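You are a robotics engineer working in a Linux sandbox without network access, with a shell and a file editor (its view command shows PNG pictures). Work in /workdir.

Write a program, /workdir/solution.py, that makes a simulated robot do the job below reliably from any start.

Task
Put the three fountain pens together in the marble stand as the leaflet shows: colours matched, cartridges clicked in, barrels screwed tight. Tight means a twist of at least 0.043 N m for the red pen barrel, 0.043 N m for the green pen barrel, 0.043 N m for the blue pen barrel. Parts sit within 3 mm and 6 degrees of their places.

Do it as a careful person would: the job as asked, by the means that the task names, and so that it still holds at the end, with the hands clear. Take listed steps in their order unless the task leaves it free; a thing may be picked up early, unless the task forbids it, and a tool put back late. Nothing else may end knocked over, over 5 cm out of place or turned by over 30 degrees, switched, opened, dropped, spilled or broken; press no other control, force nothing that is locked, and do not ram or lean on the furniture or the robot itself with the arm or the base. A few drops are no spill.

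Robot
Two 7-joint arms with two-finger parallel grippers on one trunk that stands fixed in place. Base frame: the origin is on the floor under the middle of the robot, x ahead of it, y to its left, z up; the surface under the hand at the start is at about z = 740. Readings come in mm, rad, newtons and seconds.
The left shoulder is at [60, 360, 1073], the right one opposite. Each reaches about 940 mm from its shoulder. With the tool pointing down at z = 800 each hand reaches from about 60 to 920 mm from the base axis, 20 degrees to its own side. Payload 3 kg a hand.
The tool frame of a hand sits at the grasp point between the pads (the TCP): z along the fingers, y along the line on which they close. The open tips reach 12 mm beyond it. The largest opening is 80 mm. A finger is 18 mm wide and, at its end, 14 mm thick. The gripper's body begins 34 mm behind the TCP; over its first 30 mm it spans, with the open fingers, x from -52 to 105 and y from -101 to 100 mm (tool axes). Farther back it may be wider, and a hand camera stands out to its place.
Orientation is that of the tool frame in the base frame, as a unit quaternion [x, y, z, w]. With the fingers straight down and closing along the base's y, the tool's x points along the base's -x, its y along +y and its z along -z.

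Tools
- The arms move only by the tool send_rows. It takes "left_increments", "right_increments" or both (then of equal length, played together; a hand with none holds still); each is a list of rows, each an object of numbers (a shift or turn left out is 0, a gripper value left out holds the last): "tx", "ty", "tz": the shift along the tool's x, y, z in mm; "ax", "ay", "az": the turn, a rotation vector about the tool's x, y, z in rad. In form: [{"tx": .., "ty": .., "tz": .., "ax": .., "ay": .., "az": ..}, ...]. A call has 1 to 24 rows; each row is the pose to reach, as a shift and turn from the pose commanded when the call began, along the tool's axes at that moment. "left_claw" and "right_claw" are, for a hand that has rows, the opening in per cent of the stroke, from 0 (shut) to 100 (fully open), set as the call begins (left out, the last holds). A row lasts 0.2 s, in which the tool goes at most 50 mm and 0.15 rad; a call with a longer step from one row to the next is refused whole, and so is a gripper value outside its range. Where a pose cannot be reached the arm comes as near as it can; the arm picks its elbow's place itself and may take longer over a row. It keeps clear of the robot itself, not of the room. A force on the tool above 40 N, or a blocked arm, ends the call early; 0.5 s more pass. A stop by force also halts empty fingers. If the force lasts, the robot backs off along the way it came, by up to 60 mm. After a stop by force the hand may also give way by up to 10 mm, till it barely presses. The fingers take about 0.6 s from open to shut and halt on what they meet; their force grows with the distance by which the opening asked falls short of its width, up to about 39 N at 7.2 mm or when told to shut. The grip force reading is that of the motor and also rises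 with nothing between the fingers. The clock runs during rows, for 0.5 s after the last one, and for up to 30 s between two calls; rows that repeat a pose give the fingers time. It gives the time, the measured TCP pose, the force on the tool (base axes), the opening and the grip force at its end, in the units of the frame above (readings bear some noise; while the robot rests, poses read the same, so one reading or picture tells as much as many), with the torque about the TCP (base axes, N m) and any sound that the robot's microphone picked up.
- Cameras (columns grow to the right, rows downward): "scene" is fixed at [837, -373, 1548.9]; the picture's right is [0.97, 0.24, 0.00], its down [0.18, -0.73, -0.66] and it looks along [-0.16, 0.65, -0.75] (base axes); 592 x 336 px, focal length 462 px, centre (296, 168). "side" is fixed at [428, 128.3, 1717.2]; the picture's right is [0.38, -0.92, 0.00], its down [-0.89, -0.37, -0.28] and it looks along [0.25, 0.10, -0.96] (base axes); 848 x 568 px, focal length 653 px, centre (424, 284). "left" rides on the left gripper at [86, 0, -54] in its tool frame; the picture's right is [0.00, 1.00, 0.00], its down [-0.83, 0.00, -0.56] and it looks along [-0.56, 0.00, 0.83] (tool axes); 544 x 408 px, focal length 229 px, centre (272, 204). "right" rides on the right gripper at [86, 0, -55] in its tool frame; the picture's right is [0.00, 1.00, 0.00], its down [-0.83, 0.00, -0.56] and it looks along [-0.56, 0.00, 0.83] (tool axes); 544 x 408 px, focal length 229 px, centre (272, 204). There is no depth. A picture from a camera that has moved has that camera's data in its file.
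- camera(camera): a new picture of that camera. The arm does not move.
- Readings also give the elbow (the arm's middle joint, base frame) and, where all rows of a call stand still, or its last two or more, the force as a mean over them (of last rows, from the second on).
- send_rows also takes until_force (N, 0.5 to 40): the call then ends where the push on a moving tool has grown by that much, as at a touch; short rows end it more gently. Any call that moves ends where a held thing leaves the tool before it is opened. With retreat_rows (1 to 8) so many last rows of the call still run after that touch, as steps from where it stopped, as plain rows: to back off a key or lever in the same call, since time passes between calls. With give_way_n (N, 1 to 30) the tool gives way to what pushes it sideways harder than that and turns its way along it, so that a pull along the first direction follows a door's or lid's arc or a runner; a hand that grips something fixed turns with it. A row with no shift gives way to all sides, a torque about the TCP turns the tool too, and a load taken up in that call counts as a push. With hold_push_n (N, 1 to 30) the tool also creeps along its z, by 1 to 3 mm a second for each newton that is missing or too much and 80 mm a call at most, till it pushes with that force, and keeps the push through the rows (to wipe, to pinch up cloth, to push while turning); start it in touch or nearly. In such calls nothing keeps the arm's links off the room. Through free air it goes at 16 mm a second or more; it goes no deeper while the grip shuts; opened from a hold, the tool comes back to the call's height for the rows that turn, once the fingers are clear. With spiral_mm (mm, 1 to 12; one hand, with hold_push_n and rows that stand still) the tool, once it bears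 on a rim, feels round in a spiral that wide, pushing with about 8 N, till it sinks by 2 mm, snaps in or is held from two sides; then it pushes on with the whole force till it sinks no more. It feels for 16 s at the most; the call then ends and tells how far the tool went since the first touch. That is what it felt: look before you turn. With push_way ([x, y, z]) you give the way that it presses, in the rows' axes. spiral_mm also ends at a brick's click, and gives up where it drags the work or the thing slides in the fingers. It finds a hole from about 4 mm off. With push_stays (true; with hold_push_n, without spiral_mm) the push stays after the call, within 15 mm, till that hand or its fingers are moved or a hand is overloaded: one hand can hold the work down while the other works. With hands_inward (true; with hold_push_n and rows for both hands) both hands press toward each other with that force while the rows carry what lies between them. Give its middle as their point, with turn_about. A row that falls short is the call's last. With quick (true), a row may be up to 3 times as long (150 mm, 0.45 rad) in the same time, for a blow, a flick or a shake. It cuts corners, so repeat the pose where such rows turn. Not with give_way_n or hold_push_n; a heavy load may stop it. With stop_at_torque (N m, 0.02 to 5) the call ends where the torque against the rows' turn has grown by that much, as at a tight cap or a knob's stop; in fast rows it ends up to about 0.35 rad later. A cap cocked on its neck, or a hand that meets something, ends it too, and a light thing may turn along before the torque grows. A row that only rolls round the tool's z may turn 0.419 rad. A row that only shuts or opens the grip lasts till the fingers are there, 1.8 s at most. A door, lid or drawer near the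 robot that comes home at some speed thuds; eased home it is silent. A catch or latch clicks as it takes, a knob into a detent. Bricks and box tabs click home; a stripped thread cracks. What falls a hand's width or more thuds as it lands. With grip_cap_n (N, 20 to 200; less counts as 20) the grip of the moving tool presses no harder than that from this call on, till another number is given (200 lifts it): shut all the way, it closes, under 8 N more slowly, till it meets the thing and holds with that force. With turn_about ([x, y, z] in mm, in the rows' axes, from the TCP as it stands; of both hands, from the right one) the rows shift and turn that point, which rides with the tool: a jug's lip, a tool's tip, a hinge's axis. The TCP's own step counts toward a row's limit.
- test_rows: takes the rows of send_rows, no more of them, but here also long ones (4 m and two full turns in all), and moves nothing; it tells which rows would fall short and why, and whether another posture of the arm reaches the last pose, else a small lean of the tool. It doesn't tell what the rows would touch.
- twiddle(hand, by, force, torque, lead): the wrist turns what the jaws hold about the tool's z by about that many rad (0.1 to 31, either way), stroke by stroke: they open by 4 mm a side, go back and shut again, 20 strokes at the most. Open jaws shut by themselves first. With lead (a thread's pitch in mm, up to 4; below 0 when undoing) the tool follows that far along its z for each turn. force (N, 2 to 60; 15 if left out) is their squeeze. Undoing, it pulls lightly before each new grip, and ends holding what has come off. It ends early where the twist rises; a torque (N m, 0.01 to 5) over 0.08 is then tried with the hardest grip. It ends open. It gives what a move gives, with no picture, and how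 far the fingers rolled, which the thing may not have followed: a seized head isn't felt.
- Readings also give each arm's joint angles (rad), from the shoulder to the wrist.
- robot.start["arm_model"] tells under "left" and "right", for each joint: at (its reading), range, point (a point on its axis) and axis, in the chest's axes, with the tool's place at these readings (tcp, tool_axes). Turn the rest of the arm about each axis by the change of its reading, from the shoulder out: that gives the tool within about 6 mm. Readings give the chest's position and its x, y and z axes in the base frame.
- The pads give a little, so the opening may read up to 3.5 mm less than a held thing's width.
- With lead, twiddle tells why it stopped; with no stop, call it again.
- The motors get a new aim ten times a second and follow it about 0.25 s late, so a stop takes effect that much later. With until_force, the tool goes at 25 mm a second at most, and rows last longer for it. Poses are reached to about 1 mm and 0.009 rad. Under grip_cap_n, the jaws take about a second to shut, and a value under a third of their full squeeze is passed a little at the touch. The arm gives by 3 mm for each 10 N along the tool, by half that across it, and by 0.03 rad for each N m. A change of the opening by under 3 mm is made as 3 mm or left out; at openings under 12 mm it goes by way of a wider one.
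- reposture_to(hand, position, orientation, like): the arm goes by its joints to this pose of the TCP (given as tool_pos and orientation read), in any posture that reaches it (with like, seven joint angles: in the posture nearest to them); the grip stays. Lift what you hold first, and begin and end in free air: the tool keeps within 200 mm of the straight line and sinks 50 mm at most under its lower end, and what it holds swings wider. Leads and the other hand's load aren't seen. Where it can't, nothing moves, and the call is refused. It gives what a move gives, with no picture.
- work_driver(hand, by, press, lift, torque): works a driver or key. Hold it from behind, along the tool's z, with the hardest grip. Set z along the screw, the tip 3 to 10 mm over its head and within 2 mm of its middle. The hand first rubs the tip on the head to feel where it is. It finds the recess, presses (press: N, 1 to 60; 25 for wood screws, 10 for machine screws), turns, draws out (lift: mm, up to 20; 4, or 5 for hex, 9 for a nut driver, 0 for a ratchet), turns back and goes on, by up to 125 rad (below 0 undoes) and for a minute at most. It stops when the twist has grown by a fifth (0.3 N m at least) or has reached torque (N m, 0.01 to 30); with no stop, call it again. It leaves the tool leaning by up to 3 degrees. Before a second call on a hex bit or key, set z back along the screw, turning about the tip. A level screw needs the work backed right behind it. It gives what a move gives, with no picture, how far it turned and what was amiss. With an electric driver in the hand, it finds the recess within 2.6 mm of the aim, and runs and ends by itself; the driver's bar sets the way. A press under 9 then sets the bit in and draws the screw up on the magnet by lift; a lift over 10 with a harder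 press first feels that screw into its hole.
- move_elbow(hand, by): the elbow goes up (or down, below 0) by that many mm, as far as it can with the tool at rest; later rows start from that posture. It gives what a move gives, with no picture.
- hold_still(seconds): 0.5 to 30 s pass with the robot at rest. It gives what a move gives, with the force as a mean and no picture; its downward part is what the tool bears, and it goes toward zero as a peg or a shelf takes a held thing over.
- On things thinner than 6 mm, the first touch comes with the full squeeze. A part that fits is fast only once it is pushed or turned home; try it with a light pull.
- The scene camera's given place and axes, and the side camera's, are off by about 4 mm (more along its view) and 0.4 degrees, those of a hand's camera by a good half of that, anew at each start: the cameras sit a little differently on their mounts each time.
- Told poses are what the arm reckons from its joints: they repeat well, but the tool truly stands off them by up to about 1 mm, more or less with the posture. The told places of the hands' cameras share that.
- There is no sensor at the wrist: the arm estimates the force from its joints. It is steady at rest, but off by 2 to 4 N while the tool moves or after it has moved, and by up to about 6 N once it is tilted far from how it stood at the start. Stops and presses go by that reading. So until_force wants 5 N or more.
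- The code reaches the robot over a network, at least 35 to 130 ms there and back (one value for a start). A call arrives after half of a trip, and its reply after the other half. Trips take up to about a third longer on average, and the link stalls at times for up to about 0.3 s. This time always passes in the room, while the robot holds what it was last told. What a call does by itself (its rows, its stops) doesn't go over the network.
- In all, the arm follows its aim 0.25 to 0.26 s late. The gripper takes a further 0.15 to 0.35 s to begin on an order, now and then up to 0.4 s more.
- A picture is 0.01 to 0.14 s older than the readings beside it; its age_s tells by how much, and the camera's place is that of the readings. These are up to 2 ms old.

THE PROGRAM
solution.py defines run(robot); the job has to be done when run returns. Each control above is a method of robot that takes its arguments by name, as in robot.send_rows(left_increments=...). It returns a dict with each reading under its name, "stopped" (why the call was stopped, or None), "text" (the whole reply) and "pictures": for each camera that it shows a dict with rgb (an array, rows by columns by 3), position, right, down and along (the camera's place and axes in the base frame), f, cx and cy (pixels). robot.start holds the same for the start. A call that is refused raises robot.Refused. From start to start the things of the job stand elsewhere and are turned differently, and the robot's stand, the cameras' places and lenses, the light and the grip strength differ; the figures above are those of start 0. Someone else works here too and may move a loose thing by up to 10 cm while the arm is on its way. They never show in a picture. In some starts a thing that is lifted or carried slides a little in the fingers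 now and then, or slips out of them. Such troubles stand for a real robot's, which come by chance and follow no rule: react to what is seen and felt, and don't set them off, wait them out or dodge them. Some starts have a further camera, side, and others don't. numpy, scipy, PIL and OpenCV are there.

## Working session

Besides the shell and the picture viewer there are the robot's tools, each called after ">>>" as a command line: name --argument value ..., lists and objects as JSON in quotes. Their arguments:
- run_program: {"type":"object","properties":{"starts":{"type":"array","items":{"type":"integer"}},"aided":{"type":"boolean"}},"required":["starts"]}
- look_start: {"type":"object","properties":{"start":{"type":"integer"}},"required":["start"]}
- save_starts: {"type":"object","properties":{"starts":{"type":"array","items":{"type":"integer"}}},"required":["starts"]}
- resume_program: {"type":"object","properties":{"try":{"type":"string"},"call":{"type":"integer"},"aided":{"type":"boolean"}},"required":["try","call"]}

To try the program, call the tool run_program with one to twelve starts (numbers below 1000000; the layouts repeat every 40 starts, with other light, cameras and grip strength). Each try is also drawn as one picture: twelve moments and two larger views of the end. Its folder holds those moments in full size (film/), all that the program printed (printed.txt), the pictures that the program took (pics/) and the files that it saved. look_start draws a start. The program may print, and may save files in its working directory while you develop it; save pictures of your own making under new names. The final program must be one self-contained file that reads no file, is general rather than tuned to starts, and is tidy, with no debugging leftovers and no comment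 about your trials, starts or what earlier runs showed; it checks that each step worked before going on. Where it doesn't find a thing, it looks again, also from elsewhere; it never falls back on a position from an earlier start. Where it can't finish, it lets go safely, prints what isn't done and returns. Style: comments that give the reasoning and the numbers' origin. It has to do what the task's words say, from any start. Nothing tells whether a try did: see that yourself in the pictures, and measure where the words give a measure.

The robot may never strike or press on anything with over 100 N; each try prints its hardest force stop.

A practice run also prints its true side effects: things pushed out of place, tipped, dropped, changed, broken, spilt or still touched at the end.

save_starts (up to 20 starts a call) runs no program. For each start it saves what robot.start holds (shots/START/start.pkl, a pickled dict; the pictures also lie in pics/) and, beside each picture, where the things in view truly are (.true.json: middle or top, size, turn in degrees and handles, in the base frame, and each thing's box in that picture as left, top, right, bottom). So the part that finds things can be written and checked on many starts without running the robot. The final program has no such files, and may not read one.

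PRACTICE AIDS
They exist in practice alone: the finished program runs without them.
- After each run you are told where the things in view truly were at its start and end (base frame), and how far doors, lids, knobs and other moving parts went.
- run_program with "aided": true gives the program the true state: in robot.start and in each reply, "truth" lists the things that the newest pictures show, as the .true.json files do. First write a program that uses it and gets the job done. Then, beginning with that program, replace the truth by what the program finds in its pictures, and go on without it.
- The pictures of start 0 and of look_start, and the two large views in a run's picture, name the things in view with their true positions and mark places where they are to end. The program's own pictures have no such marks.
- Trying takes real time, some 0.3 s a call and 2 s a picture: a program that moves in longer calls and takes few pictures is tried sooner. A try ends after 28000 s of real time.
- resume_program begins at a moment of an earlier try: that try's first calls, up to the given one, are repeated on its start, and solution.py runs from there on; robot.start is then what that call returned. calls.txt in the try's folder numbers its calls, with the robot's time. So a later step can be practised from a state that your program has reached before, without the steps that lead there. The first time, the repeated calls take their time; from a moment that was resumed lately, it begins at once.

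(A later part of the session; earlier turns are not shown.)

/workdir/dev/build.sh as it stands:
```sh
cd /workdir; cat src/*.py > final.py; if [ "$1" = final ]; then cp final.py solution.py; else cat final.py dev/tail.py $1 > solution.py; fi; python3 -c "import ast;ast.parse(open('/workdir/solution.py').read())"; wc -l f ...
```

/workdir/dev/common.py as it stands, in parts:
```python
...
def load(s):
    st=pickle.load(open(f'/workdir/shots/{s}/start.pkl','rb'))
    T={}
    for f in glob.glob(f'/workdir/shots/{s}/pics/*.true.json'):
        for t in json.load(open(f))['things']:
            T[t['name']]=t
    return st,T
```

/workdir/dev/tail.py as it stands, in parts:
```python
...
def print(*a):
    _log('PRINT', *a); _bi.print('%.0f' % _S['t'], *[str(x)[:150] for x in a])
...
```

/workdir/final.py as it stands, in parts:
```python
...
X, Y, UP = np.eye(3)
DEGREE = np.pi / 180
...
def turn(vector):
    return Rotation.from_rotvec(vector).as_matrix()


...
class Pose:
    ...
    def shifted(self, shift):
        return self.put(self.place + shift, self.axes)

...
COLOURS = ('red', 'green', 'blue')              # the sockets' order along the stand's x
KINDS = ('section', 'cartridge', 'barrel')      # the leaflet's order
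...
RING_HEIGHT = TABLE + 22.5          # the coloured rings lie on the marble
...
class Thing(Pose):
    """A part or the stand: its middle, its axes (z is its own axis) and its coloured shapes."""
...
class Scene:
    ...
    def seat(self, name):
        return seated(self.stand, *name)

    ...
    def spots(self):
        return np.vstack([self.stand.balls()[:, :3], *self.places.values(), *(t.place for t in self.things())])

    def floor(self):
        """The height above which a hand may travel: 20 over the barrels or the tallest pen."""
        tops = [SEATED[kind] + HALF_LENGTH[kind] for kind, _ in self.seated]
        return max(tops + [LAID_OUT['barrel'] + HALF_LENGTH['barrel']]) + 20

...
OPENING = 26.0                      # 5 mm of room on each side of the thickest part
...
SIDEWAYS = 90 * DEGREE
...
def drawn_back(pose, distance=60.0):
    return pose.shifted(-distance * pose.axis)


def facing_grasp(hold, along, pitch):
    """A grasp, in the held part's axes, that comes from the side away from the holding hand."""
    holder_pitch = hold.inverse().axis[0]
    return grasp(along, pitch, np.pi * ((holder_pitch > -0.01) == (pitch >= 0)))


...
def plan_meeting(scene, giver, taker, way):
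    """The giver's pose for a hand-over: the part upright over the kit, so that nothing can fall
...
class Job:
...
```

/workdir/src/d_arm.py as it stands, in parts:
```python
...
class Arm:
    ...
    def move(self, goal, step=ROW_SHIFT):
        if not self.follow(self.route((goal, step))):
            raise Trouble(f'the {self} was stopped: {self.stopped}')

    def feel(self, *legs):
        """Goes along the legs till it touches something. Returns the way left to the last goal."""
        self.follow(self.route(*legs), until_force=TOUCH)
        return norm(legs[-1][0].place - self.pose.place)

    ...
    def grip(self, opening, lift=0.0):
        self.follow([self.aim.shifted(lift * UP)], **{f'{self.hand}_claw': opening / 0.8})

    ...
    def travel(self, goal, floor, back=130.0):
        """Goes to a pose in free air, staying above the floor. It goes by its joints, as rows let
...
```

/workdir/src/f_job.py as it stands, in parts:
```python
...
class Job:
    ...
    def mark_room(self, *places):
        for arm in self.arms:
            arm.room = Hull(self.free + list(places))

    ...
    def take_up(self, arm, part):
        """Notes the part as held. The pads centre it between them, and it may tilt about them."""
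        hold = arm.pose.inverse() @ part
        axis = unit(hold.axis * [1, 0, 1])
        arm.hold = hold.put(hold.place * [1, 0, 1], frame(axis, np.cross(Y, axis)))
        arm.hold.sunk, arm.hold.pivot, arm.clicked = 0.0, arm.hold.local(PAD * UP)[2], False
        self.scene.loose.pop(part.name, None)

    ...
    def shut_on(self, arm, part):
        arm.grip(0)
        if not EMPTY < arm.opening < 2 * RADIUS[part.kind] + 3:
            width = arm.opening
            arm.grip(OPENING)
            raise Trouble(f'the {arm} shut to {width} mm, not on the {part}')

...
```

```bash
cd /workdir; cat src/f_job.py; cat dev/tail.py dev/watch.py
```

```text
# ---------------------------------------------------------------------------------------------
# The job

# Views as (yaw, set back toward the shoulder, height over the floor). The wide ones take in the
# whole kit. The near ones roll the hand a long way, which tells its camera's error from the place
# of what it sees.
WIDE_VIEWS = ((0, 170, 170), (55, 120, 130), (-55, 120, 130))
NEAR_VIEWS = ((-70, 30, 25), (0, 30, 10), (70, 30, 25))
CLICK_PUSH = (12, 22, 30, 34)       # push fits take 30 N at most, and the reading may be 4 N off
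SCREW_PUSH = 20                     # presses the section on the rim, whose friction then holds it
# Beside its seat a part can snag 16, 5 and 9 above it; resting nearer than this, it is in.
SEAT_TOLERANCE = {'section': 9.0, 'cartridge': 4.0, 'barrel': 6.0}
ATTEMPTS = 6                        # setbacks that are put up with for one part
PARTS = list(itertools.product(KINDS, COLOURS))


class Job:
    def __init__(self, robot):
        self.robot = robot
        self.arms = [Arm(robot, 'left'), Arm(robot, 'right')]     # the one at work comes first
        self.scene = Scene()
        self.mishap = None          # where the last setback was
        # The robot's own shoulders are 120 thick, and its hands start in free air.
        self.free = [p for arm in self.arms for p in (arm.shoulder + 60 * arm.side * Y, arm.pose.place)]
        self.mark_room()

    def mark_room(self, *places):
        for arm in self.arms:
            arm.room = Hull(self.free + list(places))

    def other(self, arm):
        return self.arms[arm is self.arms[0]]

    def holder(self):
        return next((arm for arm in self.arms if arm.hold), None)

    def park(self, arm):
        """Draws the hand back toward its shoulder, as far out to its side as the room allows."""
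        homes = [upright([450 - 50 * i, (300 - 70 * i) * arm.side, TABLE + 340]) @ grasp(0, 0) for i in range(3)]
        if all(norm(arm.pose.place - home.place) > 10 for home in homes):
            arm.travel(homes[np.argmin(arm.postures(homes)[1] + [0, 1, 2])], self.scene.floor())

    def employ(self, arm):
        self.park(self.other(arm))
        self.arms = [arm, self.other(arm)]

    # Looking

    def look_at(self, arm, place, yaw, back, rise):
        outward, floor = arm.outward(place), self.scene.floor()
        radius = min((place - arm.shoulder) @ outward - back, 730)      # an easy reach
        spot = upright(level(arm.shoulder) + radius * outward, bearing(outward) + yaw * DEGREE)
        spot = arm.above(spot @ grasp(0, 0), floor + rise)
        spots = [spot.shifted(30 * i * unit(level(arm.room.middle - spot.place))) for i in range(12)]
        arm.travel(spots[np.argmin(arm.postures(spots)[1] + np.arange(12))], floor)
        return arm.look()

    def look_around(self, place):
        # A hand that holds a part looks for itself, so that the part stays over the table. Else
        # the left one gets a head start, as the kit is laid out to the stand's left.
        self.employ(self.holder() or min(self.arms, key=lambda arm: norm(place - arm.shoulder) - 50 * arm.side))
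        return [self.look_at(self.arms[0], place, *view) for view in WIDE_VIEWS]

    def places_round(self, place, distance):
        outward = unit(level(place))
        return [place] + [place + distance * turn(a * DEGREE * UP) @ outward for a in (-90, 90, 180, 0)]

    def guess_stand(self):
        """Where to begin looking. A drawing on the leaflet may pass for the stand in one of the
        start's pictures, but not at the same place in several."""
        found = []
        for picture in self.robot.start['pictures'].values():
            found += find(stand_poses(), [View(picture, np.zeros(6))], 750 * X, 650)[:1]
        if not found:               # then between the hands, at an easy reach
            return 700 * unit(level(self.arms[0].pose.place + self.arms[1].pose.place))
        best = max(found, key=lambda a: sum(norm(a.place - b.place) < 30 for b in found))
        self.mark_room(best.place)
        return best.place

    def find_stand(self, guess):
        for place in self.places_round(guess, 250):
            views = self.look_around(place)
            for self.scene.stand in find(stand_poses(), views, place, 400)[:1]:
                self.mark_room(*self.scene.spots())
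                return views
        raise Trouble('the stand is nowhere to be seen')

    def calibrate(self, arm):
        """Fits the camera's mount to near views of the stand, and returns the views."""
        stand = self.scene.stand
        views = [self.look_at(arm, stand.place, *view) for view in NEAR_VIEWS]
        seen, = fit([stand], [leeway(stand, views)], views, MOUNT_LEEWAY)
        if agreement(seen, views) < 0.5:
            arm.mount[:] = 0
            raise Trouble('the stand is not where it was')
        arm.calibrated = True
        return views

    def survey(self):
        """Finds the stand and the loose parts afresh."""
        scene = self.scene
        views = self.find_stand(scene.stand.place if scene.stand else self.guess_stand())
        if not self.arms[0].calibrated:
            views += self.calibrate(self.arms[0])
        scene.stand = confirm(scene.stand, views) or scene.stand
        held = [arm.hold.name for arm in self.arms if arm.hold]
        scene.adopt([name for name in PARTS if name not in scene.seated and name not in held], views, scene.stand.place)
        self.mark_room(*scene.spots())

    def seek(self, name):
        """Looks for a missing part from other places."""
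        scene = self.scene
        middle = self.mishap if self.mishap is not None else Hull(scene.spots()).middle
        for place in self.places_round(middle, 220):
            scene.adopt([name], self.look_around(place), place)
            if name in scene.loose or name in scene.seated:
                return self.mark_room(*scene.spots())
        raise Trouble(f'the {name[1]} {name[0]} is nowhere to be seen')

    def check_stand(self, view):
        seen = confirm(self.scene.stand, [view])
        if not seen:
            raise Trouble('the stand is not where it was')
        self.scene.stand = seen

    def take_up(self, arm, part):
        """Notes the part as held. The pads centre it between them, and it may tilt about them."""
        hold = arm.pose.inverse() @ part
        axis = unit(hold.axis * [1, 0, 1])
        arm.hold = hold.put(hold.place * [1, 0, 1], frame(axis, np.cross(Y, axis)))
        arm.hold.sunk, arm.hold.pivot, arm.clicked = 0.0, arm.hold.local(PAD * UP)[2], False
        self.scene.loose.pop(part.name, None)

    def check_hold(self, arm, view):
        """Measures how the part sits in the fingers."""
        give = np.array([0.7, 0.3, 2 if arm.hold.kind == 'section' else 0.7, 0.005, 0.01, FIXED])
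        seen, = fit([arm.pose @ arm.hold], [give], [view], reaches=(12.0, 7.0, 4.0, 2.0, 2.0))
        return arm.pose.inverse() @ seen

    # Handling

    def approach(self, arm, part, way, relook):
        """Brings the open hand to its grasp on the part. relook takes a view and returns the part
        as it is now; it is asked from the floor's height and again from just above the part."""
        floor = self.scene.floor()
        self.employ(arm)
        if not arm.calibrated:
            self.calibrate(arm)
        arm.grip(OPENING)
        goal = part @ way
        arm.travel(arm.above(drawn_back(goal), floor), floor)
        part = relook(arm.look())
        top = (part.balls()[:, 2] + part.balls()[:, 3]).max()
        if arm.feel(*[(arm.above(part @ way, height), ROW_SHIFT) for height in (floor, top + 8)]) > 4:
            raise Trouble(f'something is in the way of the {arm} above the {part}')
        part = relook(arm.look())
        if arm.feel((arm.above(part @ way, top + 6), 10), (part @ way, 10)) > 3:
            raise Trouble(f'something is in the way of the {arm} at the {part}')
        return part

    def approach_pen(self, arm, part, way):
        """The same for something that stands in the stand."""
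        inside = self.scene.stand.inverse() @ part

        def relook(view):
            self.check_stand(view)
            return part.put((self.scene.stand @ inside).place, part.axes)

        return self.approach(arm, part, way, relook)

    def shut_on(self, arm, part):
        arm.grip(0)
        if not EMPTY < arm.opening < 2 * RADIUS[part.kind] + 3:
            width = arm.opening
            arm.grip(OPENING)
            raise Trouble(f'the {arm} shut to {width} mm, not on the {part}')

    def rise(self, arm, step=ROW_SHIFT):
        arm.move(arm.above(arm.aim, self.scene.floor()), step)

    def pull_stand(self):
        """Draws the stand nearer by one of its sockets."""
        arm = min(self.arms, key=lambda arm: norm(self.scene.stand.place - arm.shoulder))
        socket, way, shift = plan_drag(self.scene, arm)
        self.shut_on(arm, self.approach_pen(arm, socket, way))
        arm.move(arm.aim.shifted(shift), step=4)
        arm.grip(OPENING)
        self.rise(arm)
        self.survey()

    def pick(self, name):
        scene = self.scene

        def relook(view):
            seen = confirm(scene.loose[name], [view])
            if not seen:
                scene.disprove(scene.loose[name])
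                raise Trouble(f'the {name[1]} {name[0]} is not where it was')
            scene.note(seen)
            return seen

        arm, way = plan_fetch(scene, self.arms, scene.loose[name])
        part = self.approach(arm, scene.loose[name], way, relook)
        scene.handled.add(name)
        self.shut_on(arm, part)
        self.take_up(arm, part)
        self.rise(arm, step=20)

    def hand_over(self, giver, grips):
        """The other hand takes the part by the first of the grips that has room."""
        taker, floor = self.other(giver), self.scene.floor()
        way = next_grasp(giver, grips)
        meeting = plan_meeting(self.scene, giver, taker, way)
        if meeting is not giver.aim:
            self.park(taker)
            giver.travel(meeting, floor)
        part = giver.pose @ giver.hold
        goal = part @ way
        start = drawn_back(goal)
        taker.grip(OPENING)
        if norm(taker.pose.place - part.place) < 150:   # its fingers must go round the part
            taker.move(taker.aim.shifted(max(start.place[2] - taker.aim.place[2], 0) * UP))
            taker.travel(start, floor, back=0.0)
        else:
            taker.travel(start, floor)
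        try:
            if taker.feel((goal, 10)) > 3:
                raise Trouble(f'the hands met before the {taker} was at the {part}')
            self.shut_on(taker, part)
        except Trouble:
            taker.move(start)
            raise
        self.take_up(taker, part)
        giver.hold = None
        giver.grip(OPENING)
        giver.move(drawn_back(giver.aim))

    def carry_on(self, holder):
        """Sets the held part in if it is held right for that, or else lets it change hands. A
        section lies flat and is picked up where the fingers that set it in have to go, so it
        goes to the other hand and back."""
        scene, hold = self.scene, holder.hold
        kind, pitch = hold.kind, np.arccos(np.clip(-hold.axis[2], -1, 1))
        if pitch < 55 * DEGREE and abs(hold.pivot - top_grip(kind, pitch)) < 6:
            cost, goal = best_seat(scene, holder, hold.name, hold)
            if np.isfinite(cost):
                return self.insert(holder, goal)
        choices = [(cost + 5 * (arm is not self.arms[0]), arm, pitch) for arm in self.arms
                   for pitch, cost in pitch_costs(scene, arm, hold.name).items()]
        cost, setter, pitch = min(choices, key=lambda choice: choice[0])
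        if np.isinf(cost):
            raise Trouble(f'no hand can reach the socket for the {hold}')
        top = [(top_grip(kind, pitch) + more, pitch) for more in (0, 2)]
        end = [(HALF_LENGTH[kind] + more, 0.0) for more in (-1, 1)]
        middle = [(MIDDLE_GRIP[kind] + more, SIDEWAYS) for more in (0, 2, 4)]
        low = [(LOW_GRIP[kind] - more, SIDEWAYS) for more in (0, 2, 4)]
        self.hand_over(holder, low + middle if holder is setter else top + end + low)

    def mouth(self, name, view):
        """The middle of the opening or tip that the part has to go into or over."""
        kind, colour = name
        if kind == 'section':
            return level(self.scene.seat(name).place) + RIM_HEIGHT * UP
        below = self.scene.seat((KINDS[KINDS.index(kind) - 1], colour))
        seen = confirm(below, [view]) or below
        tip = seen.at(HALF_LENGTH[below.kind])
        return level(tip) + below.at(HALF_LENGTH[below.kind])[2] * UP

    def insert(self, arm, goal):
        """Lowers the held part till it rests in its pen, clicks a cartridge home and lets go."""
        scene, name, floor = self.scene, arm.hold.name, self.scene.floor()
        half = HALF_LENGTH[name[0]]
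        self.employ(arm)
        spin = bearing((goal @ arm.hold).axes[:, 0])

        def tool_at(foot):
            return upright(foot + half * UP, spin) @ hold.inverse()

        def short():
            return (arm.pose @ hold).at(-half)[2] - foot[2]

        arm.travel(arm.above(goal, floor), floor)
        for near in (False, True):
            view = arm.look()
            hold = self.check_hold(arm, view)
            self.check_stand(view)
            mouth = self.mouth(name, view)
            if not near:
                start = tool_at(mouth + 8 * UP)
                if arm.feel((arm.above(start, floor), ROW_SHIFT), (start, ROW_SHIFT)) > 4:
                    raise Trouble(f'something is in the way of the {hold}')
        # A stop takes 0.25 s to act, so it goes at 10 mm a second or less where a touch is likely.
        foot = scene.seat(name).at(-half)
        entry = min(mouth[2] - foot[2] - 4, 24.0)
        arm.feel((tool_at(mouth + 4 * UP), 4), (tool_at(mouth - 3 * UP), 2),
                 (tool_at(foot + entry * UP), 5), (tool_at(foot - 7 * UP), 2))
        if arm.stopped and short() > 3:
            arm.push([arm.aim] * 2, TOUCH, spiral_mm=4)
        if abs(short()) > SEAT_TOLERANCE[name[0]]:
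            raise Trouble(f'the {hold} came to rest {short():.0f} mm above its seat')
        arm.hold = None
        scene.seated.add(name)
        if name[0] == 'cartridge':
            self.click(arm, name)
        self.let_go(arm, name)

    def click(self, arm, name):
        """Pushes the cartridge in the fingers down, harder each time, till the click is heard."""
        spot, force = arm.pose.place, 0
        for harder in CLICK_PUSH:
            if not arm.clicked:
                # The arm sags outward under load, so each push steers the hand back over the spot.
                force = harder
                arm.push([arm.aim.shifted(level(spot - arm.pose.place))] * 7, force)
        arm.ease(force)
        if arm.clicked:
            self.scene.fast.add(name)

    def let_go(self, arm, name):
        """Opens, rises and makes sure that the part has stayed in its pen."""
        scene = self.scene
        arm.grip(OPENING)
        self.rise(arm)
        view = arm.look()
        self.check_stand(view)
        if not confirm(scene.seat(name), [view]):
            scene.seated.remove(name)
            raise Trouble(f'the {name[1]} {name[0]} is not in its pen')
        if name[0] == 'cartridge' and name not in scene.fast:
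            raise Trouble(f'the {name[1]} cartridge has not clicked')

    def press(self, name):
        """Takes hold of a cartridge that stands in its section, and clicks it home."""
        cartridge = self.scene.seat(name)
        arm, way = plan_regrip(self.scene, self.arms, cartridge)
        self.shut_on(arm, self.approach_pen(arm, cartridge, way))
        arm.clicked = False
        self.click(arm, name)
        self.let_go(arm, name)

    def thread_gap(self, colour, view):
        """How much of the thread still shows under the barrel. The section is fitted along the
        barrel's own axis, so that the camera's errors cancel."""
        barrel = confirm(self.scene.seat(('barrel', colour)), [view])
        if not barrel:
            raise Trouble(f'the {colour} barrel is not on its pen')
        tight = SEATED['barrel'] - SEATED['section'] - THREAD_TURNS * THREAD_PITCH
        section = self.scene.seat(('section', colour)).put(barrel.at(-tight - 1.5), barrel.axes)
        section, = fit([section], [np.array([FIXED, FIXED, 10, FIXED, FIXED, FIXED])], [view], reaches=(3.0, 2.0))
        return norm(barrel.place - section.place) - tight

    def screw(self, name):
        """Turns the barrel down in strokes. The push keeps the section from turning along till
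        the barrel is at its stop; after that both slip in the socket, so nothing can strip."""
        scene, colour = self.scene, name[1]
        arm, stroke = plan_stroke(scene, self.arms, colour)
        barrel = self.approach_pen(arm, scene.seat(name), stroke[0])
        poses = [barrel @ way for way in stroke]
        upright_hand = abs(stroke[0].axis[2]) > 0.999       # then a row may turn twice as far
        (joints,), _ = arm.postures(poses[:1])
        sag = np.zeros(3)
        angle = (len(stroke) - 1) * STROKE_STEP
        count = int((THREAD_TURNS + 1.3) * 2 * np.pi / angle) + 1
        for i in range(count):
            force = SCREW_PUSH + 6 * (i >= count - 2)
            self.shut_on(arm, barrel)
            rows = [pose.shifted(-sag * force) for pose in poses[:1] * 3 + poses[::1 + upright_hand]]
            arm.push(rows, force)
            stopped = arm.stopped
            sag += 0.7 * level(arm.pose.place - poses[-1].place) / force
            arm.ease(force)
            arm.grip(OPENING)
            if stopped:
                raise Trouble(f'the stroke on the {barrel} was stopped: {stopped}')
            if not upright_hand:
                arm.follow(poses[::-1])
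            arm.reposture(poses[0], joints)
        self.rise(arm)
        view = arm.look()
        self.check_stand(view)
        gap = self.thread_gap(colour, view)
        if gap > 99:
            raise Trouble(f'{gap:.1f} mm of thread still show under the {barrel}')
        scene.fast.add(name)

    # Keeping at it

    def advance(self, name):
        """Takes the next step with this part, whatever state it is in."""
        scene = self.scene
        if self.holder():
            self.carry_on(self.holder())
        elif name in scene.seated and name[0] == 'section':
            scene.fast.add(name)
        elif name not in scene.loose and name not in scene.seated:
            self.seek(name)
        elif not within_reach(scene, self.arms, name[1]) and can_drag(scene):
            self.pull_stand()
        elif name in scene.loose:
            self.pick(name)
        elif name[0] == 'cartridge':
            self.press(name)
        else:
            self.screw(name)

    def withdraw(self):
        """Brings both hands into free air."""
        for arm in self.arms:
            try:
                arm.grip(0 if arm.hold else OPENING)
                self.rise(arm)
            except Trouble as trouble:
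                print(trouble)

    def complete(self, name):
        """Works at one part till it is fast in its pen. After a setback it looks at everything
        afresh, since a thing may have fallen or been moved."""
        setbacks, sure = 0, self.scene.stand is not None
        for _ in range(8 * ATTEMPTS):
            if name in self.scene.fast or setbacks == ATTEMPTS:
                break
            try:
                if not sure:
                    self.survey()
                    sure = True
                self.advance(name)
            except Trouble as trouble:
                print(trouble)
                setbacks, sure = setbacks + 1, False
                self.mishap = self.arms[0].pose.place
                self.withdraw()
        if self.holder():
            self.put_down(self.holder())

    def put_down(self, arm):
        arm.hold = None

    def work(self):
        scene = self.scene
        self.survey()
        # The far pen first: a hand that leans out to it passes low over the nearer ones.
        colours = sorted(COLOURS, key=lambda c: -norm(scene.seat(('section', c)).place - self.arms[0].shoulder))
        for step, colour in itertools.product(range(len(KINDS)), colours):
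            if all((kind, colour) in scene.fast for kind in KINDS[:step]):
                self.complete((KINDS[step], colour))


def run(robot):
    job = Job(robot)
    try:
        job.work()
    except Trouble as trouble:
        print(trouble)
    for arm in job.arms:
        job.park(arm)
    missing = [f'{colour} {kind}' for kind, colour in PARTS if (kind, colour) not in job.scene.fast]
    print('not done: ' + ', '.join(missing) if missing else 'all three pens are put together')


# ======================= development logging =======================
import pickle as _pk, time as _tm, traceback as _tb, builtins as _bi
_L = open('log.txt', 'w'); _S = dict(n=0, t=0.0, job=None, truth={}, calls=0)
np.set_printoptions(suppress=True, precision=1, linewidth=200)
def _log(*a):
    _bi.print('%6.1f #%d' % (_S['t'], _S['calls']), *a, file=_L, flush=True)
def print(*a):
    _log('PRINT', *a); _bi.print('%.0f' % _S['t'], *[str(x)[:150] for x in a])
def _fmt(x):
    if isinstance(x, Thing): return f'{x}@{x.place}/{(x.axis*100).round()}'
    if isinstance(x, Pose): return f'{x.place} z{(x.axis*100).round()} x{(x.axes[:,0]*100).round()}'
    if isinstance(x, (list, tuple)): return '[' + ', '.join(_fmt(y) for y in x[:4]) + (']' if len(x) < 5 else f'..{len(x)}]')
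    if isinstance(x, float): return '%.2f' % x
    if isinstance(x, View): return 'v%d' % getattr(x, 'n', 0)
    return str(x)[:60] if not callable(x) else 'fn'
_call = Arm.call
def _c(self, control, goal, **k):
    _S['calls'] += 1
    _call(self, control, goal, **k)
    r = _S['last']; _S['t'] = r['time']
    ex = [l for l in r['text'].split('\n') if not l.startswith(('left_', 'right_', 'chest', 'time', 'left joints', 'right joints'))]
    o = {a: (len(b) if 'incr' in a else b) for a, b in k.items() if a not in ('position', 'like', 'orientation', 'hand', 'push_way')}
    _log('     ', self.hand[0], control[:4], list(o.values()), _fmt(self.pose), 'F', self.force, 'Mz', r[self.hand + '_moment'][2], 'w', self.opening, 'elb', r[self.hand + '_elbow'][1], 'q4 %.2f' % self.joints[3], *[e[:140] for e in ex])
Arm.call = _c
_follow = Arm.follow
def _f(self, poses, **o):
    r = _follow(self, poses, **o)
    if r and 'hold_push_n' not in o and 'left_claw' not in o and 'right_claw' not in o:
        _E.write('f %s %s %s\n' % (self.hand, ' '.join('%.2f' % v for v in self.pose.place - poses[-1].place), _S['calls'])); _E.flush()
    return r
Arm.follow = _f; _E = open('errs.txt', 'w')
_rep = Arm.reposture
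def _rp(self, goal, joints):
    _rep(self, goal, joints); _E.write('r %s %s %s\n' % (self.hand, ' '.join('%.2f' % v for v in self.pose.place - goal.place), _S['calls']))
Arm.reposture = _rp
_read = Arm.read
def _r(self, reply):
    _S['last'] = reply; _read(self, reply)
Arm.read = _r
_NAMES = {'section': 'nib section', 'cartridge': 'ink cartridge', 'barrel': 'pen barrel'}
def _true(t):
    return _S['truth'].get('marble pen stand' if t.kind == 'stand' else f'{t.colour} {_NAMES[t.kind]}')
def _err(t):
    x = _true(t)
    return '' if not x else f"ERR {t.place - x['centre']} true {x['centre']} tilt {x['tilt']} yaw {x['yaw']}"
def _look(self):
    _S['calls'] += 1
    r = self.robot.camera(camera=self.hand); p = r['pictures'][self.hand]
    _S['truth'] = {x['name']: x for x in r.get('truth') or []}
    bl = self.pose.carry(corners(hand_boxes(self.opening)[:5]))
    v = View(p, self.mount, bl); _S['n'] += 1; v.n = _S['n']
    q = dict(p); ok, q['rgb'] = cv2.imencode('.png', np.asarray(p['rgb'], np.uint8))
    sc = _S['job'].scene
    def d(t): return t and dict(t.__dict__)
    _pk.dump(dict(pic=q, truth=_S['truth'], mount=self.mount.copy(), blinds=bl, pose=d(self.pose), hold=d(self.hold), opening=self.opening,
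                  things=[d(t) for t in sc.things()], hand=self.hand, call=_S['calls']), open('v%03d.pkl' % v.n, 'wb'))
    _log('   look', self.hand, 'v%d' % v.n)
    return v
Arm.look = _look
def _wrap(owner, name, after=None, quiet=False):
    f = getattr(owner, name) if owner else globals()[name]
    def g(*a, **k):
        if not quiet: _log(name, *[_fmt(x) for x in a[1:]])
        t0 = _tm.process_time(); r = f(*a, **k)
        if after: after(r, a)
        elif not owner: _log('  ->', name, _fmt(r), '%.1fs' % (_tm.process_time() - t0))
        return r
    if owner: setattr(owner, name, g)
    else: globals()[name] = g
for _n in 'survey pick hand_over insert click let_go complete screw press seek pull_stand put_down'.split(): _wrap(Job, _n)
for _n in 'plan_fetch plan_stroke plan_meeting plan_drag plan_regrip'.split(): _wrap(None, _n, quiet=True)
_wrap(Job, 'calibrate', lambda r, a: _log('  mount', a[1].mount[:3], a[1].mount[3:] / DEGREE * 10))
_wrap(Scene, 'adopt', lambda r, a: [_log('  have', _fmt(t), _err(t)) for t in a[0].things()], quiet=True)
_wrap(Job, 'thread_gap', lambda r, a: _log('  gap', a[1], '%.2f' % r, _err(a[0].scene.seat(('barrel', a[1])))), quiet=True)
_wrap(Job, 'mouth', lambda r, a: _log('  mouth', r, 'off', r - a[0].scene.seat(a[1]).place), quiet=True)
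_wrap(Job, 'take_up', lambda r, a: _log('  took', _fmt(a[1].hold)), quiet=True)
_wrap(Job, 'check_hold', lambda r, a: _log('  hold', _fmt(r), 'agree %.2f' % agreement(a[1].pose @ r, [a[2]]), _err(a[1].pose @ r)), quiet=True)
_confirm = confirm
def confirm(thing, views):
    r = _confirm(thing, views)
    if len(views) == 1 and hasattr(views[0], 'n'):
        s = r or fit([thing], [leeway(thing, views)], views)[0]
        _log('  confirm', 'OK' if r else 'NO', _fmt(s), 'moved', s.place - thing.place, 'a %.2f l %.2f' % (agreement(s, views), likeness(s, s.place[None], views)[0]), _err(s))
    return r
_init = Job.__init__
def _i(self, robot):
    _S['job'] = self; _init(self, robot)
Job.__init__ = _i
_run = run
def run(robot):
    t0 = _tm.time()
    try:
        _run(robot)
    except Exception:
        _log(_tb.format_exc()); _bi.print(_tb.format_exc()[-600:])
    _bi.print('end t=%.0f calls=%d pics=%d real=%.0f cpu=%.0f' % (_S['t'], _S['calls'], _S['n'], _tm.time() - t0, _tm.process_time()))
# watch the held part after every call
_c0 = Arm.call; _W = {}
def _cw(self, control, goal, **k):
    _c0(self, control, goal, **k)
    for a in _S['job'].arms:
        if a.hold:
            _S['calls'] += 1
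            r = a.robot.camera(camera=a.hand); T = {x['name']: x for x in r.get('truth') or []}
            x = T.get(f'{a.hold.colour} {_NAMES[a.hold.kind]}')
            if not x: _log('   watch', a.hand, 'unseen'); continue
            loc = a.pose.local(np.array(x['centre'])); key = (a.hand, a.hold.name)
            exp = np.degrees(np.arccos(min(1, (a.pose @ a.hold).axis[2])))
            if key not in _W or norm(loc - _W[key]) > 2.2 or abs(exp - x['tilt']) > 4:
                _log('   WATCH', 'first' if key not in _W else 'CHANGE', a.hand, a.hold, loc, 'prior', a.hold.place, 'tilt', x['tilt'], 'exp %.0f' % exp)
                _W[key] = loc
        else:
            for key in [k_ for k_ in _W if k_[0] == a.hand]: del _W[key]
Arm.call = _cw
```

```bash
cd /workdir; wc -l solution.py; tail -70 solution.py; cat dev/tw.py; grep -n -A14 "pull_stand" runs/020_start9/log.txt | cut -c1-200 | head -5; grep -n "pull_stand" runs/020_start9/log.txt
```

```text
28 solution.py
import numpy as np
from scipy.spatial.transform import Rotation as R
def run(robot):
    def rows(a): return [{'az':float(x)} for x in a]
    def truth():
        T={t['name']:t for t in robot.camera(camera='scene')['truth']}
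        T.update({t['name']:t for t in robot.camera(camera='left')['truth']})
        b,s,m=T['blue pen barrel'],T.get('blue nib section',{'yaw':np.nan}),T['marble pen stand']
        return 'rel %.0f tilt %s z %s stand %s %s'%((b['yaw']-s['yaw']+180)%360-180,b['tilt'],b['centre'][2],m['centre'],m['tilt'])
    def shift(r,v):
        return dict(zip(('tx','ty','tz'),map(float,R.from_quat(r['left_orientation']).inv().apply(v))))
    u=np.array([-.326,-.946,0]); A={}
    print(truth())
    for d in (0,2,4,6,8,0,2,4,6,8):
        F=22
        r=robot.send_rows(left_increments=rows([0]),left_claw=0)
        r=robot.send_rows(left_increments=[{}]*3+[shift(r,u*d*t) for t in (.3,.6,1)],hold_push_n=F,push_stays=True)
        M=[];H=[]
        for i in range(12):
            r=robot.send_rows(left_increments=rows([.13,.26]),hold_push_n=F,push_stays=True)
            M.append(r['left_moment'][2]); H.append(-u@r['left_force'])
        t=truth(); p=np.array(r['left_tool_pos'])-robot.start['left_tool_pos']
        r=robot.send_rows(left_increments=[shift(r,-u*d),shift(r,-u*d+[0,0,.55*F])])
        r=robot.send_rows(left_increments=[{}],left_claw=32)
        r=robot.send_rows(left_increments=[{'tz':float(r['left_tool_pos'][2]-890.6)}])
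        r=robot.send_rows(left_increments=rows(-.3*np.arange(1,11)))
        r=robot.reposture_to(hand='left',position=robot.start['left_tool_pos'],orientation=robot.start['left_orientation'],like=robot.start['left_joint angles'])
        print(d,'M %.3f'%(np.mean(M)-.076),'H',np.round(H[::3]),p.round(1),t,'|',truth()[:22])
import re,sys,glob,numpy as np
def strokes(f):
    out=[];cur=None;L=open(f).read().split('\n')
    for i,l in enumerate(L):
        if ' screw ' in l: cur=[l.split('screw')[1]]; out.append(cur)
        elif 'complete' in l: cur=None
        elif cur is not None and re.search(r'send \[\d+, (2\d|3\d)(\.0)?\]',l) and 'w 2' not in l:
            g=lambda l:float(re.search(r'Mz (\S+)',l).group(1))
            z=float(re.search(r'\] \[ *\S+ +\S+ +(\S+?) *\]',l).group(1))
            try: cur.append((g(l),g(L[i+1]),g(L[i+2]),z,g(L[i-1])))
            except: pass
    return out
if __name__=='__main__':
  for f in sys.argv[1:]:
    for s in strokes(f'/workdir/runs/{f}/log.txt'):
        if len(s)>3: print(f[-7:],s[0][9:13],' '.join('%3d'%(100*x[0]) for x in s[1:]),'|',' '.join('%3d'%(100*(x[0]-x[2])) for x in s[1:]) )
45:  43.0 #26 pull_stand
46-  43.0 #26   -> plan_regrip [right hand, [-0.7 -0.2 21.1] z[ 20.   5. -98.] x[-94. -25. -21.]] 0.1s
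47-  43.0 #26   -> plan_drag [blue section@[ 842.4 -185.1  771. ]/[  0.   0. 100.], [-0.7 -0.2 21.1] z[ 20.   5. -98.] x[-94. -25. -21.], [-39.   -8.7   0. ]] 0.1s
48-  46.2 #27       l repo [] [ 517.3   65.7 1048.3] z[ -4.  -9. -99.] x[-69.  72.  -4.] F [ 0.   0.2 -0.6] Mz 0.08 w 80.1 elb 315.1 q4 2.12
49-  48.1 #28       l repo [] [ 400.1  230.5 1083.3] z[   0.   -0. -100.] x[-100.   -0.   -0.] F [-0.5 -1.  -2.6] Mz -0.04 w 80.1 elb 359.1 q4 2.60
45:  43.0 #26 pull_stand
78:  73.5 #46 pull_stand
```

```bash
cd /workdir; awk '/pull_stand/{f=1} f&&/send/{print; n++} n>9{exit}' runs/020_start9/log.txt | cut -c1-220; cat runs/023_start3/printed.txt | head -40; ls runs/023_start3
```

```text
  49.9 #29       r send [1, 32.5] [ 450.  -300.  1083.3] z[  -0.   -0. -100.] x[-100.    0.    0.] F [-1.8  1.2  0. ] Mz -0.14 w 26.2 elb -339.9 q4 2.52
  57.4 #33       r send [3, 8.0] [ 841.5 -185.4  823.8] z[ 20.   5. -98.] x[-94. -25. -21.] F [ 0.3  0.4 -0.6] Mz 0.07 w 26.2 elb -273.1 q4 1.18
  59.4 #35       r send [4, 8.0] [ 841.5 -185.7  792.3] z[ 20.   5. -98.] x[-94. -25. -21.] F [-0.4 -0.9 -0.2] Mz 0.23 w 26.2 elb -273.0 q4 1.15
  60.6 #36       r send [1, 0.0] [ 841.4 -185.6  792.3] z[ 20.   5. -98.] x[-94. -25. -21.] F [-0.1 -0.6  0. ] Mz 0.21 w 16.4 elb -273.0 q4 1.15
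  63.2 #37       r send [10] [ 803.2 -194.7  792.2] z[ 20.   5. -98.] x[-94. -25. -21.] F [4.8 1.8 1. ] Mz 0.05 w 16.4 elb -272.0 q4 1.42
  64.3 #38       r send [1, 32.5] [ 802.3 -193.9  792.1] z[ 20.   5. -98.] x[-94. -25. -21.] F [1.  1.2 1.5] Mz 0.06 w 26.2 elb -271.9 q4 1.43
  65.5 #39       r send [3] [ 802.  -194.7  881.4] z[ 20.   5. -98.] x[-94. -25. -21.] F [ 0.4 -1.  -1.1] Mz 0.03 w 26.2 elb -273.9 q4 1.47
  77.4 #47       r send [1, 32.5] [ 774.9 -211.4 1010.6] z[  -0.   -0. -100.] x[-73.  68.  -0.] F [-1.6 -0.3  0.4] Mz 0.02 w 26.2 elb -289.1 q4 1.30
  88.5 #52       r send [3, 8.0] [ 804.8 -193.8  822.5] z[   0.    0. -100.] x[97. 26.  0.] F [-0.4  0.9  1.3] Mz 0.11 w 26.2 elb -287.9 q4 1.17
  90.5 #54       r send [4, 8.0] [ 804.8 -193.9  791.4] z[   0.    0. -100.] x[97. 26.  0.] F [-1.5  0.1  0. ] Mz 0.16 w 26.2 elb -288.0 q4 1.15
rel -148 tilt 0 z 860.0 stand [800.0, 274.0, 771.0] 0
0 M 0.027 H [ 1. -1. -1. -2.] [ 1.5 -0.7 -1.9] rel -148 tilt 2 z 860.0 stand [800.0, 274.0, 771.0] 0 | rel -148 tilt 0 z 860.
2 M -0.000 H [ 1.  0.  0. -0.] [ 1.2 -2.8 -1.8] rel -149 tilt 3 z 860.0 stand [800.0, 274.0, 771.0] 0 | rel -149 tilt 0 z 860.
4 M 0.017 H [1. 1. 3. 1.] [ 0.8 -4.2 -1.9] rel -149 tilt 3 z 860.0 stand [801.0, 274.0, 771.0] 0 | rel -148 tilt 0 z 860.
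6 M 0.044 H [-1.  1.  3.  1.] [ 0.6 -5.9 -1.8] rel -148 tilt 4 z 860.0 stand [801.0, 274.0, 771.0] 0 | rel -148 tilt 0 z 860.
8 M 0.057 H [-1.  1.  3.  2.] [ 0.5 -7.6 -2. ] rel -148 tilt 5 z 860.0 stand [801.0, 273.0, 771.0] 0 | rel -149 tilt 0 z 860.
0 M 0.037 H [-1.  1.  2. -1.] [ 1.4 -1.  -2. ] rel -149 tilt 1 z 860.0 stand [801.0, 273.0, 771.0] 0 | rel -148 tilt 0 z 860.
2 M 0.057 H [-0. -1.  1. -1.] [ 1.4 -2.4 -1.8] rel -148 tilt 3 z 860.0 stand [801.0, 273.0, 771.0] 0 | rel -148 tilt 0 z 860.
4 M 0.017 H [-1.  2.  1. -0.] [ 1.6 -4.5 -3.8] rel -149 tilt 4 z 860.0 stand [801.0, 273.0, 771.0] 0 | rel -148 tilt 0 z 860.
6 M 0.046 H [0. 2. 3. 3.] [ 0.7 -5.6 -1.9] rel -149 tilt 4 z 860.0 stand [801.0, 273.0, 771.0] 0 | rel -149 tilt 0 z 860.
8 M 0.061 H [1. 1. 3. 2.] [ 0.5 -7.9 -2.3] rel -148 tilt 6 z 860.0 stand [801.0, 273.0, 771.0] 0 | rel -149 tilt 0 z 860.
calls.txt
film
film.png
pics
printed.txt
solution.py
```

```bash
cd /workdir; cat > solution.py <<'E'
import numpy as np
from scipy.spatial.transform import Rotation as R
def run(robot):
    np.set_printoptions(suppress=True)
    def rows(a): return [{'az':float(x)} for x in a]
    def truth():
        T={t['name']:t for t in robot.camera(camera='scene')['truth']}
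        T.update({t['name']:t for t in robot.camera(camera='left')['truth']})
        b,s,m=T['blue pen barrel'],T.get('blue nib section',{'yaw':np.nan}),T['marble pen stand']
        return np.array(b['centre']),'rel %.0f tilt %s z %s stand %s %s'%((b['yaw']-s['yaw']+180)%360-180,b['tilt'],b['centre'][2],m['centre'],m['tilt'])
    def lean(r,v,ts):
        v=R.from_quat(r['left_orientation']).inv().apply(v)
        return [dict(zip(('ax','ay','az'),map(float,v*t))) for t in ts]
    def note(r):
        e=[l for l in r['text'].split('\n') if 'heard' in l or 'leant' in l]
        if e or r['stopped']: print('   ',e,r['stopped'])
        return r
    u=np.array([-.326,-.946,0])
    b0,t=truth(); print(t); home=np.array(robot.start['left_tool_pos'])
    r=robot.start
    def series():
        M=[];H=[];V=[]
        for i in range(10):
            r=note(robot.send_rows(left_increments=rows([.13,.26])))
            z=R.from_quat(r['left_orientation']).as_matrix()[:,2]
            M.append(-z@r['left_moment']); H.append(-u@r['left_force']); V.append(r['left_force'][2])
        return r,np.mean(M),np.mean(H),np.mean(V)
    for k,a in enumerate((6,8,-10,12,-14,10,-12,-8)):
        w=np.cross([0,0,1],u)*np.radians(a)
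        r=robot.send_rows(left_increments=rows([0]),left_claw=0)
        r=note(robot.send_rows(left_increments=lean(r,w,np.arange(1,7)/6),turn_about=[0,0,88]))
        r,M,H,V=series()
        b,t=truth()
        r=robot.send_rows(left_increments=[{}],left_claw=40)
        r=robot.send_rows(left_increments=rows(-.26*np.arange(1,11)))
        r,M0,H0,V0=series()
        r=robot.send_rows(left_increments=rows(-.26*np.arange(1,11)))
        b,t2=truth()
        r=robot.reposture_to(hand='left',position=list(map(float,home+(b-b0)*[1,1,0])),orientation=robot.start['left_orientation'],like=robot.start['left_joint angles'])
        print(a,'M %.3f (%.3f) H %.1f V %.1f'%(M-M0,M0,H-H0,V-V0),t,'|',t2[:22])
E
```

```text
(no output)
```

>>> resume_program --try "020_start3" --call 377 --aided true

```text
start 3: the program ran to its end; ended at 761 s after 242 calls; force stops 0; side effects: none; picture: runs/024_start3/film.png
truly, at the start (base frame, mm): marble pen stand middle [800.0, 274.0, 771.0], turned 71.0 degrees; red nib section middle [663.0, 354.0, 761.0], turned -97.0 degrees; green nib section middle [675.0, 453.0, 761.0], turned -97.0 degrees; blue nib section middle [669.0, 403.0, 761.0], turned -97.0 degrees; red ink cartridge middle [586.0, 182.0, 775.0], turned 169.0 degrees; red pen barrel middle [625.0, 124.0, 805.0], turned 169.0 degrees; green ink cartridge middle [576.0, 133.0, 775.0], turned 169.0 degrees; green pen barrel middle [644.0, 222.0, 805.0], turned 169.0 degrees; blue ink cartridge middle [595.0, 231.0, 775.0], turned 169.0 degrees; blue pen barrel middle [635.0, 173.0, 805.0], turned 169.0 degrees; shop door lever middle [389.0, 622.0, 1021.0], turned to -0.0 degrees (shut 0.0, open 40.0); dispenser cheek middle [705.0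, -115.0, 766.0], turned -83.0 degrees; dispenser cheek middle [670.0, -175.0, 766.0], turned -97.0 degrees; shop door middle [100.0, 622.0, 999.0], turned to 0.0 degrees (shut 0.0, open 100.0); tape rail middle [800.0, -150.0, 752.0], turned -95.0 degrees; peg block middle [610.0, 178.0, 759.0], turned -101.0 degrees
truly, at the end (base frame, mm): marble pen stand middle [787.0, 286.0, 771.0], turned 59.0 degrees; red nib section middle [752.0, 228.0, 798.0], turned -12.0 degrees; green nib section middle [787.0, 286.0, 797.0], turned -91.0 degrees; blue nib section middle [822.0, 345.0, 797.0], turned 6.0 degrees; red ink cartridge middle [756.0, 225.0, 847.0], turned -96.0 degrees; red pen barrel middle [625.0, 124.0, 805.0], turned 169.0 degrees; green ink cartridge middle [787.0, 286.0, 846.0], turned 178.0 degrees; green pen barrel middle [645.0, 222.0, 805.0], turned 169.0 degrees; blue pen barrel middle [822.0, 345.0, 860.0], turned -142.0 degrees; pen rest middle [678.0, 403.0, 749.0], turned -97.0 degrees; leaflet middle [977.0, 200.0, 873.0], turned -90.0 degrees; peg block middle [610.0, 178.0, 759.0], turned -101.0 degrees; tape spindle middle [670.0, -370.0, 809.0], turned -180.0 degrees; dispenser cheek middle [670.0, -175.0, 766.0], turned -97.0 degrees; spindle knob middle [670.0, -270.0, 756.0], turned -180.0 degrees
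truly, parts that move: shop door lever turns from 0 (shut) to 40 (open) degrees: -0 at the start, -0 to -0 on the way, -0 at the end; shop door turns from 0 (shut) to 100 (open) degrees: 0 at the start, 0 to 0 on the way, 0 at the end
rel -148 tilt 0 z 860.0 stand [800.0, 274.0, 771.0] 0
6 M -0.021 (0.063) H -0.4 V 0.3 rel -149 tilt 6 z 860.0 stand [800.0, 274.0, 771.0] 0 | rel -149 tilt 0 z 860.
8 M 0.045 (0.048) H -0.1 V 3.3 rel -149 tilt 8 z 860.0 stand [800.0, 274.0, 771.0] 0 | rel -148 tilt 0 z 860.
-10 M -0.025 (0.057) H -2.0 V 2.7 rel -148 tilt 9 z 860.0 stand [800.0, 274.0, 771.0] 0 | rel -148 tilt 0 z 860.
12 M 0.038 (0.068) H 3.1 V 3.6 rel -148 tilt 11 z 861.0 stand [800.0, 274.0, 771.0] 0 | rel -148 tilt 0 z 860.
-14 M 0.023 (0.021) H -2.2 V 3.7 rel -148 tilt 10 z 860.0 stand [790.0, 283.0, 771.0] 0 | rel -148 tilt 2 z 860.
10 M -0.008 (0.081) H 1.3 V 3.5 rel -149 tilt 10 z 861.0 stand [790.0, 283.0, 771.0] 0 | rel -149 tilt 0 z 860.
-12 M 0.018 (0.032) H -2.6 V 3.6 rel -148 tilt 9 z 860.0 stand [787.0, 286.0, 771.0] 0 | rel -149 tilt 1 z 860.
-8 M -0.029 (0.065) H -1.2 V 3.3 rel -148 tilt 7 z 860.0 stand [787.0, 286.0, 771.0] 0 | rel -148 tilt 0 z 860.
```

```bash
cd /workdir; grep -l twiddle runs/*/solution.py | head; grep -h -i -E "twist|rolled|stroke" runs/00*/printed.txt runs/01[0-3]*/printed.txt | cut -c1-300 | head -20; grep -h twiddle runs/*/calls.txt | cut -c1-200 | head
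```

```text
runs/008_start1/solution.py
 147.1 twiddle left at [744.3 320.1 888.3] err [0. 0. 0.] ang [0. 0. 0.] F [0.4, -1.2, 0.2] M [0.15, 0.01, 0.14] w 24.1 0.1 ['fingers rolled: 3.002', 'strokes: 2']
 161.1 twiddle left at [741.  319.7 889.1] err [0. 0. 0.] ang [0. 0. 0.] F [0.6, 0.3, 0.6] M [0.09, -0.07, 0.09] w 14.3 19.9 ['the left forearm leant on something, up to 16 N', 'stops so far: 1', 'stopped: the arm was blocked (forearm on something outside); the commanded pose is now the measured one
 174.4 twiddle left at [740.1 318.2 889.3] err [0. 0. 0.] ang [0. 0. 0.] F [0.3, -0.4, 0.5] M [0.11, 0.08, 0.17] w 14.3 20.4 ['the left forearm leant on something, up to 11 N', 'stops so far: 2', 'stopped: the arm was blocked (forearm on something outside); the commanded pose is now the measured one
 188.6 twiddle left at [739.2 317.4 889.5] err [0. 0. 0.] ang [0. 0. 0.] F [1.1, 0.2, 0.0] M [0.19, -0.02, 0.09] w 14.3 20.2 ['the left forearm leant on something, up to 14 N', 'stops so far: 3', 'stopped: the arm was blocked (forearm on something outside); the commanded pose is now the measured one
 210.8 twiddle left at [739.  318.1 889.6] err [0. 0. 0.] ang [0. 0. 0.] F [-0.6, 0.4, -2.1] M [0.01, -0.13, 0.15] w 24.4 0.1 ['the left forearm leant on something, up to 6 N', 'stops so far: 3', 'fingers rolled: 3.002', 'strokes: 3']
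156 147.1 s twiddle
158 161.1 s twiddle
160 174.4 s twiddle
162 188.6 s twiddle
164 210.8 s twiddle
```

```bash
cd /workdir; ls dev/*.png start0/pics; python3 - <<'E'
import json,glob
d=json.load(open(glob.glob('/workdir/shots/3/pics/*side*.true.json')[0])) if glob.glob('/workdir/shots/3/pics/*side*.true.json') else None
print(str(d)[:1500])
E
cat runs/020_start3/calls.txt | sed -n 370,380p | cut -c1-200
```

```text
dev/a.png
dev/m.png
dev/m0.png
dev/m1.png

start0/pics:
000_left.json
000_left.png
000_right.json
000_right.png
000_scene.json
000_scene.png
000_side.json
000_side.png
{'time_s': 0.0, 'things': [{'name': 'marble pen stand', 'centre': [800.0, 274.0, 771.0], 'size': [200.0, 60.0, 62.0], 'yaw': 71.0, 'tilt': 0, 'foot_top_z': [740.0, 802.0], 'box': [293, 212, 429, 254]}, {'name': 'red nib section', 'centre': [663.0, 354.0, 761.0], 'size': [15.0, 15.0, 62.0], 'yaw': -97.0, 'tilt': 90, 'foot_top_z': [754.0, 769.0], 'box': [329, 309, 341, 351]}, {'name': 'green nib section', 'centre': [675.0, 453.0, 761.0], 'size': [15.0, 15.0, 62.0], 'yaw': -97.0, 'tilt': 90, 'foot_top_z': [754.0, 769.0], 'box': [258, 324, 270, 366]}, {'name': 'blue nib section', 'centre': [669.0, 403.0, 761.0], 'size': [15.0, 15.0, 62.0], 'yaw': -97.0, 'tilt': 90, 'foot_top_z': [754.0, 769.0], 'box': [293, 316, 306, 358]}, {'name': 'red ink cartridge', 'centre': [586.0, 182.0, 775.0], 'size': [7.0, 7.0, 60.0], 'yaw': 169.0, 'tilt': 0, 'foot_top_z': [745.0, 805.0], 'box': [467, 331, 475, 345]}, {'name': 'red pen barrel', 'centre': [625.0, 124.0, 805.0], 'size': [15.0, 15.0, 88.0], 'yaw': 169.0, 'tilt': 0, 'foot_top_z': [761.0, 849.0], 'box': [494, 279, 510, 309]}, {'name': 'green ink cartridge', 'centre': [576.0, 133.0, 775.0], 'size': [7.0, 7.0, 60.0], 'yaw': 169.0, 'tilt': 0, 'foot_top_z': [745.0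, 805.0], 'box': [503, 326, 512, 341]}, {'name': 'green pen barrel', 'centre': [644.0, 222.0, 805.0], 'size': [15.0, 15.0, 88.0], 'yaw': 169.0, 'tilt': 0, 'foot_top_z': [761.0, 849.0], 'box': [424, 289, 436, 319]}, {'name': 'blue ink cartridge', 'centre': [595.0, 231.0, 775.0], 'size': 
370 489.9 s send_rows
371 491.6 s send_rows
372 496.2 s reposture_to
373 497.4 s send_rows
374 501.2 s send_rows
375 502.0 s send_rows
376 503.6 s send_rows
377 508.3 s reposture_to
378 509.5 s send_rows
379 513.3 s send_rows
380 514.1 s send_rows
```

```bash
cd /workdir; cat > dev/x1.py <<'E'
def run(robot):
    import pickle
    s0 = pickle.load(open('/workdir/shots/3/start.pkl', 'rb')) if 'arm_model' not in robot.start else None
    if s0: robot.start['arm_model'] = s0['arm_model']
    job = Job(robot); sc = job.scene; L, Rr = job.arms
    job.free += [np.array([467, 273, 0]), np.array([620, -170, 0])]
    sc.stand = Thing('stand', None, [800, 274, RING_HEIGHT], turn(71 * DEGREE * UP))
    sc.seated = {(k, c) for k in KINDS[:2] for c in COLOURS} | {('barrel', 'blue')}
    sc.places = {1: np.array([600, 130, 761.]), 2: np.array([670, 450, 761.])}
    job.mark_room(*sc.spots())
    def truth():
        T = {}
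        for c in ('left', 'right'): T.update({t['name']: t for t in robot.camera(camera=c)['truth']})
        b, s = T['blue pen barrel'], T.get('blue nib section', {'yaw': np.nan, 'centre': [0, 0, 0]})
        return 'rel %.1f b %s %s %s s %s %s' % ((b['yaw'] - s['yaw'] + 180) % 360 - 180, b['centre'], b['yaw'], b['tilt'], s['centre'], s['yaw'])
    part = sc.seat(('barrel', 'blue')).shifted(-3 * UP)
    job.shut_on(L, part); job.take_up(L, part)
    L.move(L.aim.shifted(150 * UP), 20)
    print(truth())
    way = facing_grasp(L.hold, -57, SIDEWAYS)
    meeting = plan_meeting(sc, L, Rr, way).shifted(30 * UP)
    L.travel(meeting, sc.floor() + 60)
    goal = L.pose @ L.hold @ way
    Rr.grip(OPENING); Rr.travel(drawn_back(goal), sc.floor()); print(Rr.feel((goal, 10)))
    Rr.grip(0); print('w', Rr.opening, truth(), _S['calls'])
E
sh dev/build.sh dev/x1.py
```

```text
1458 final.py
```

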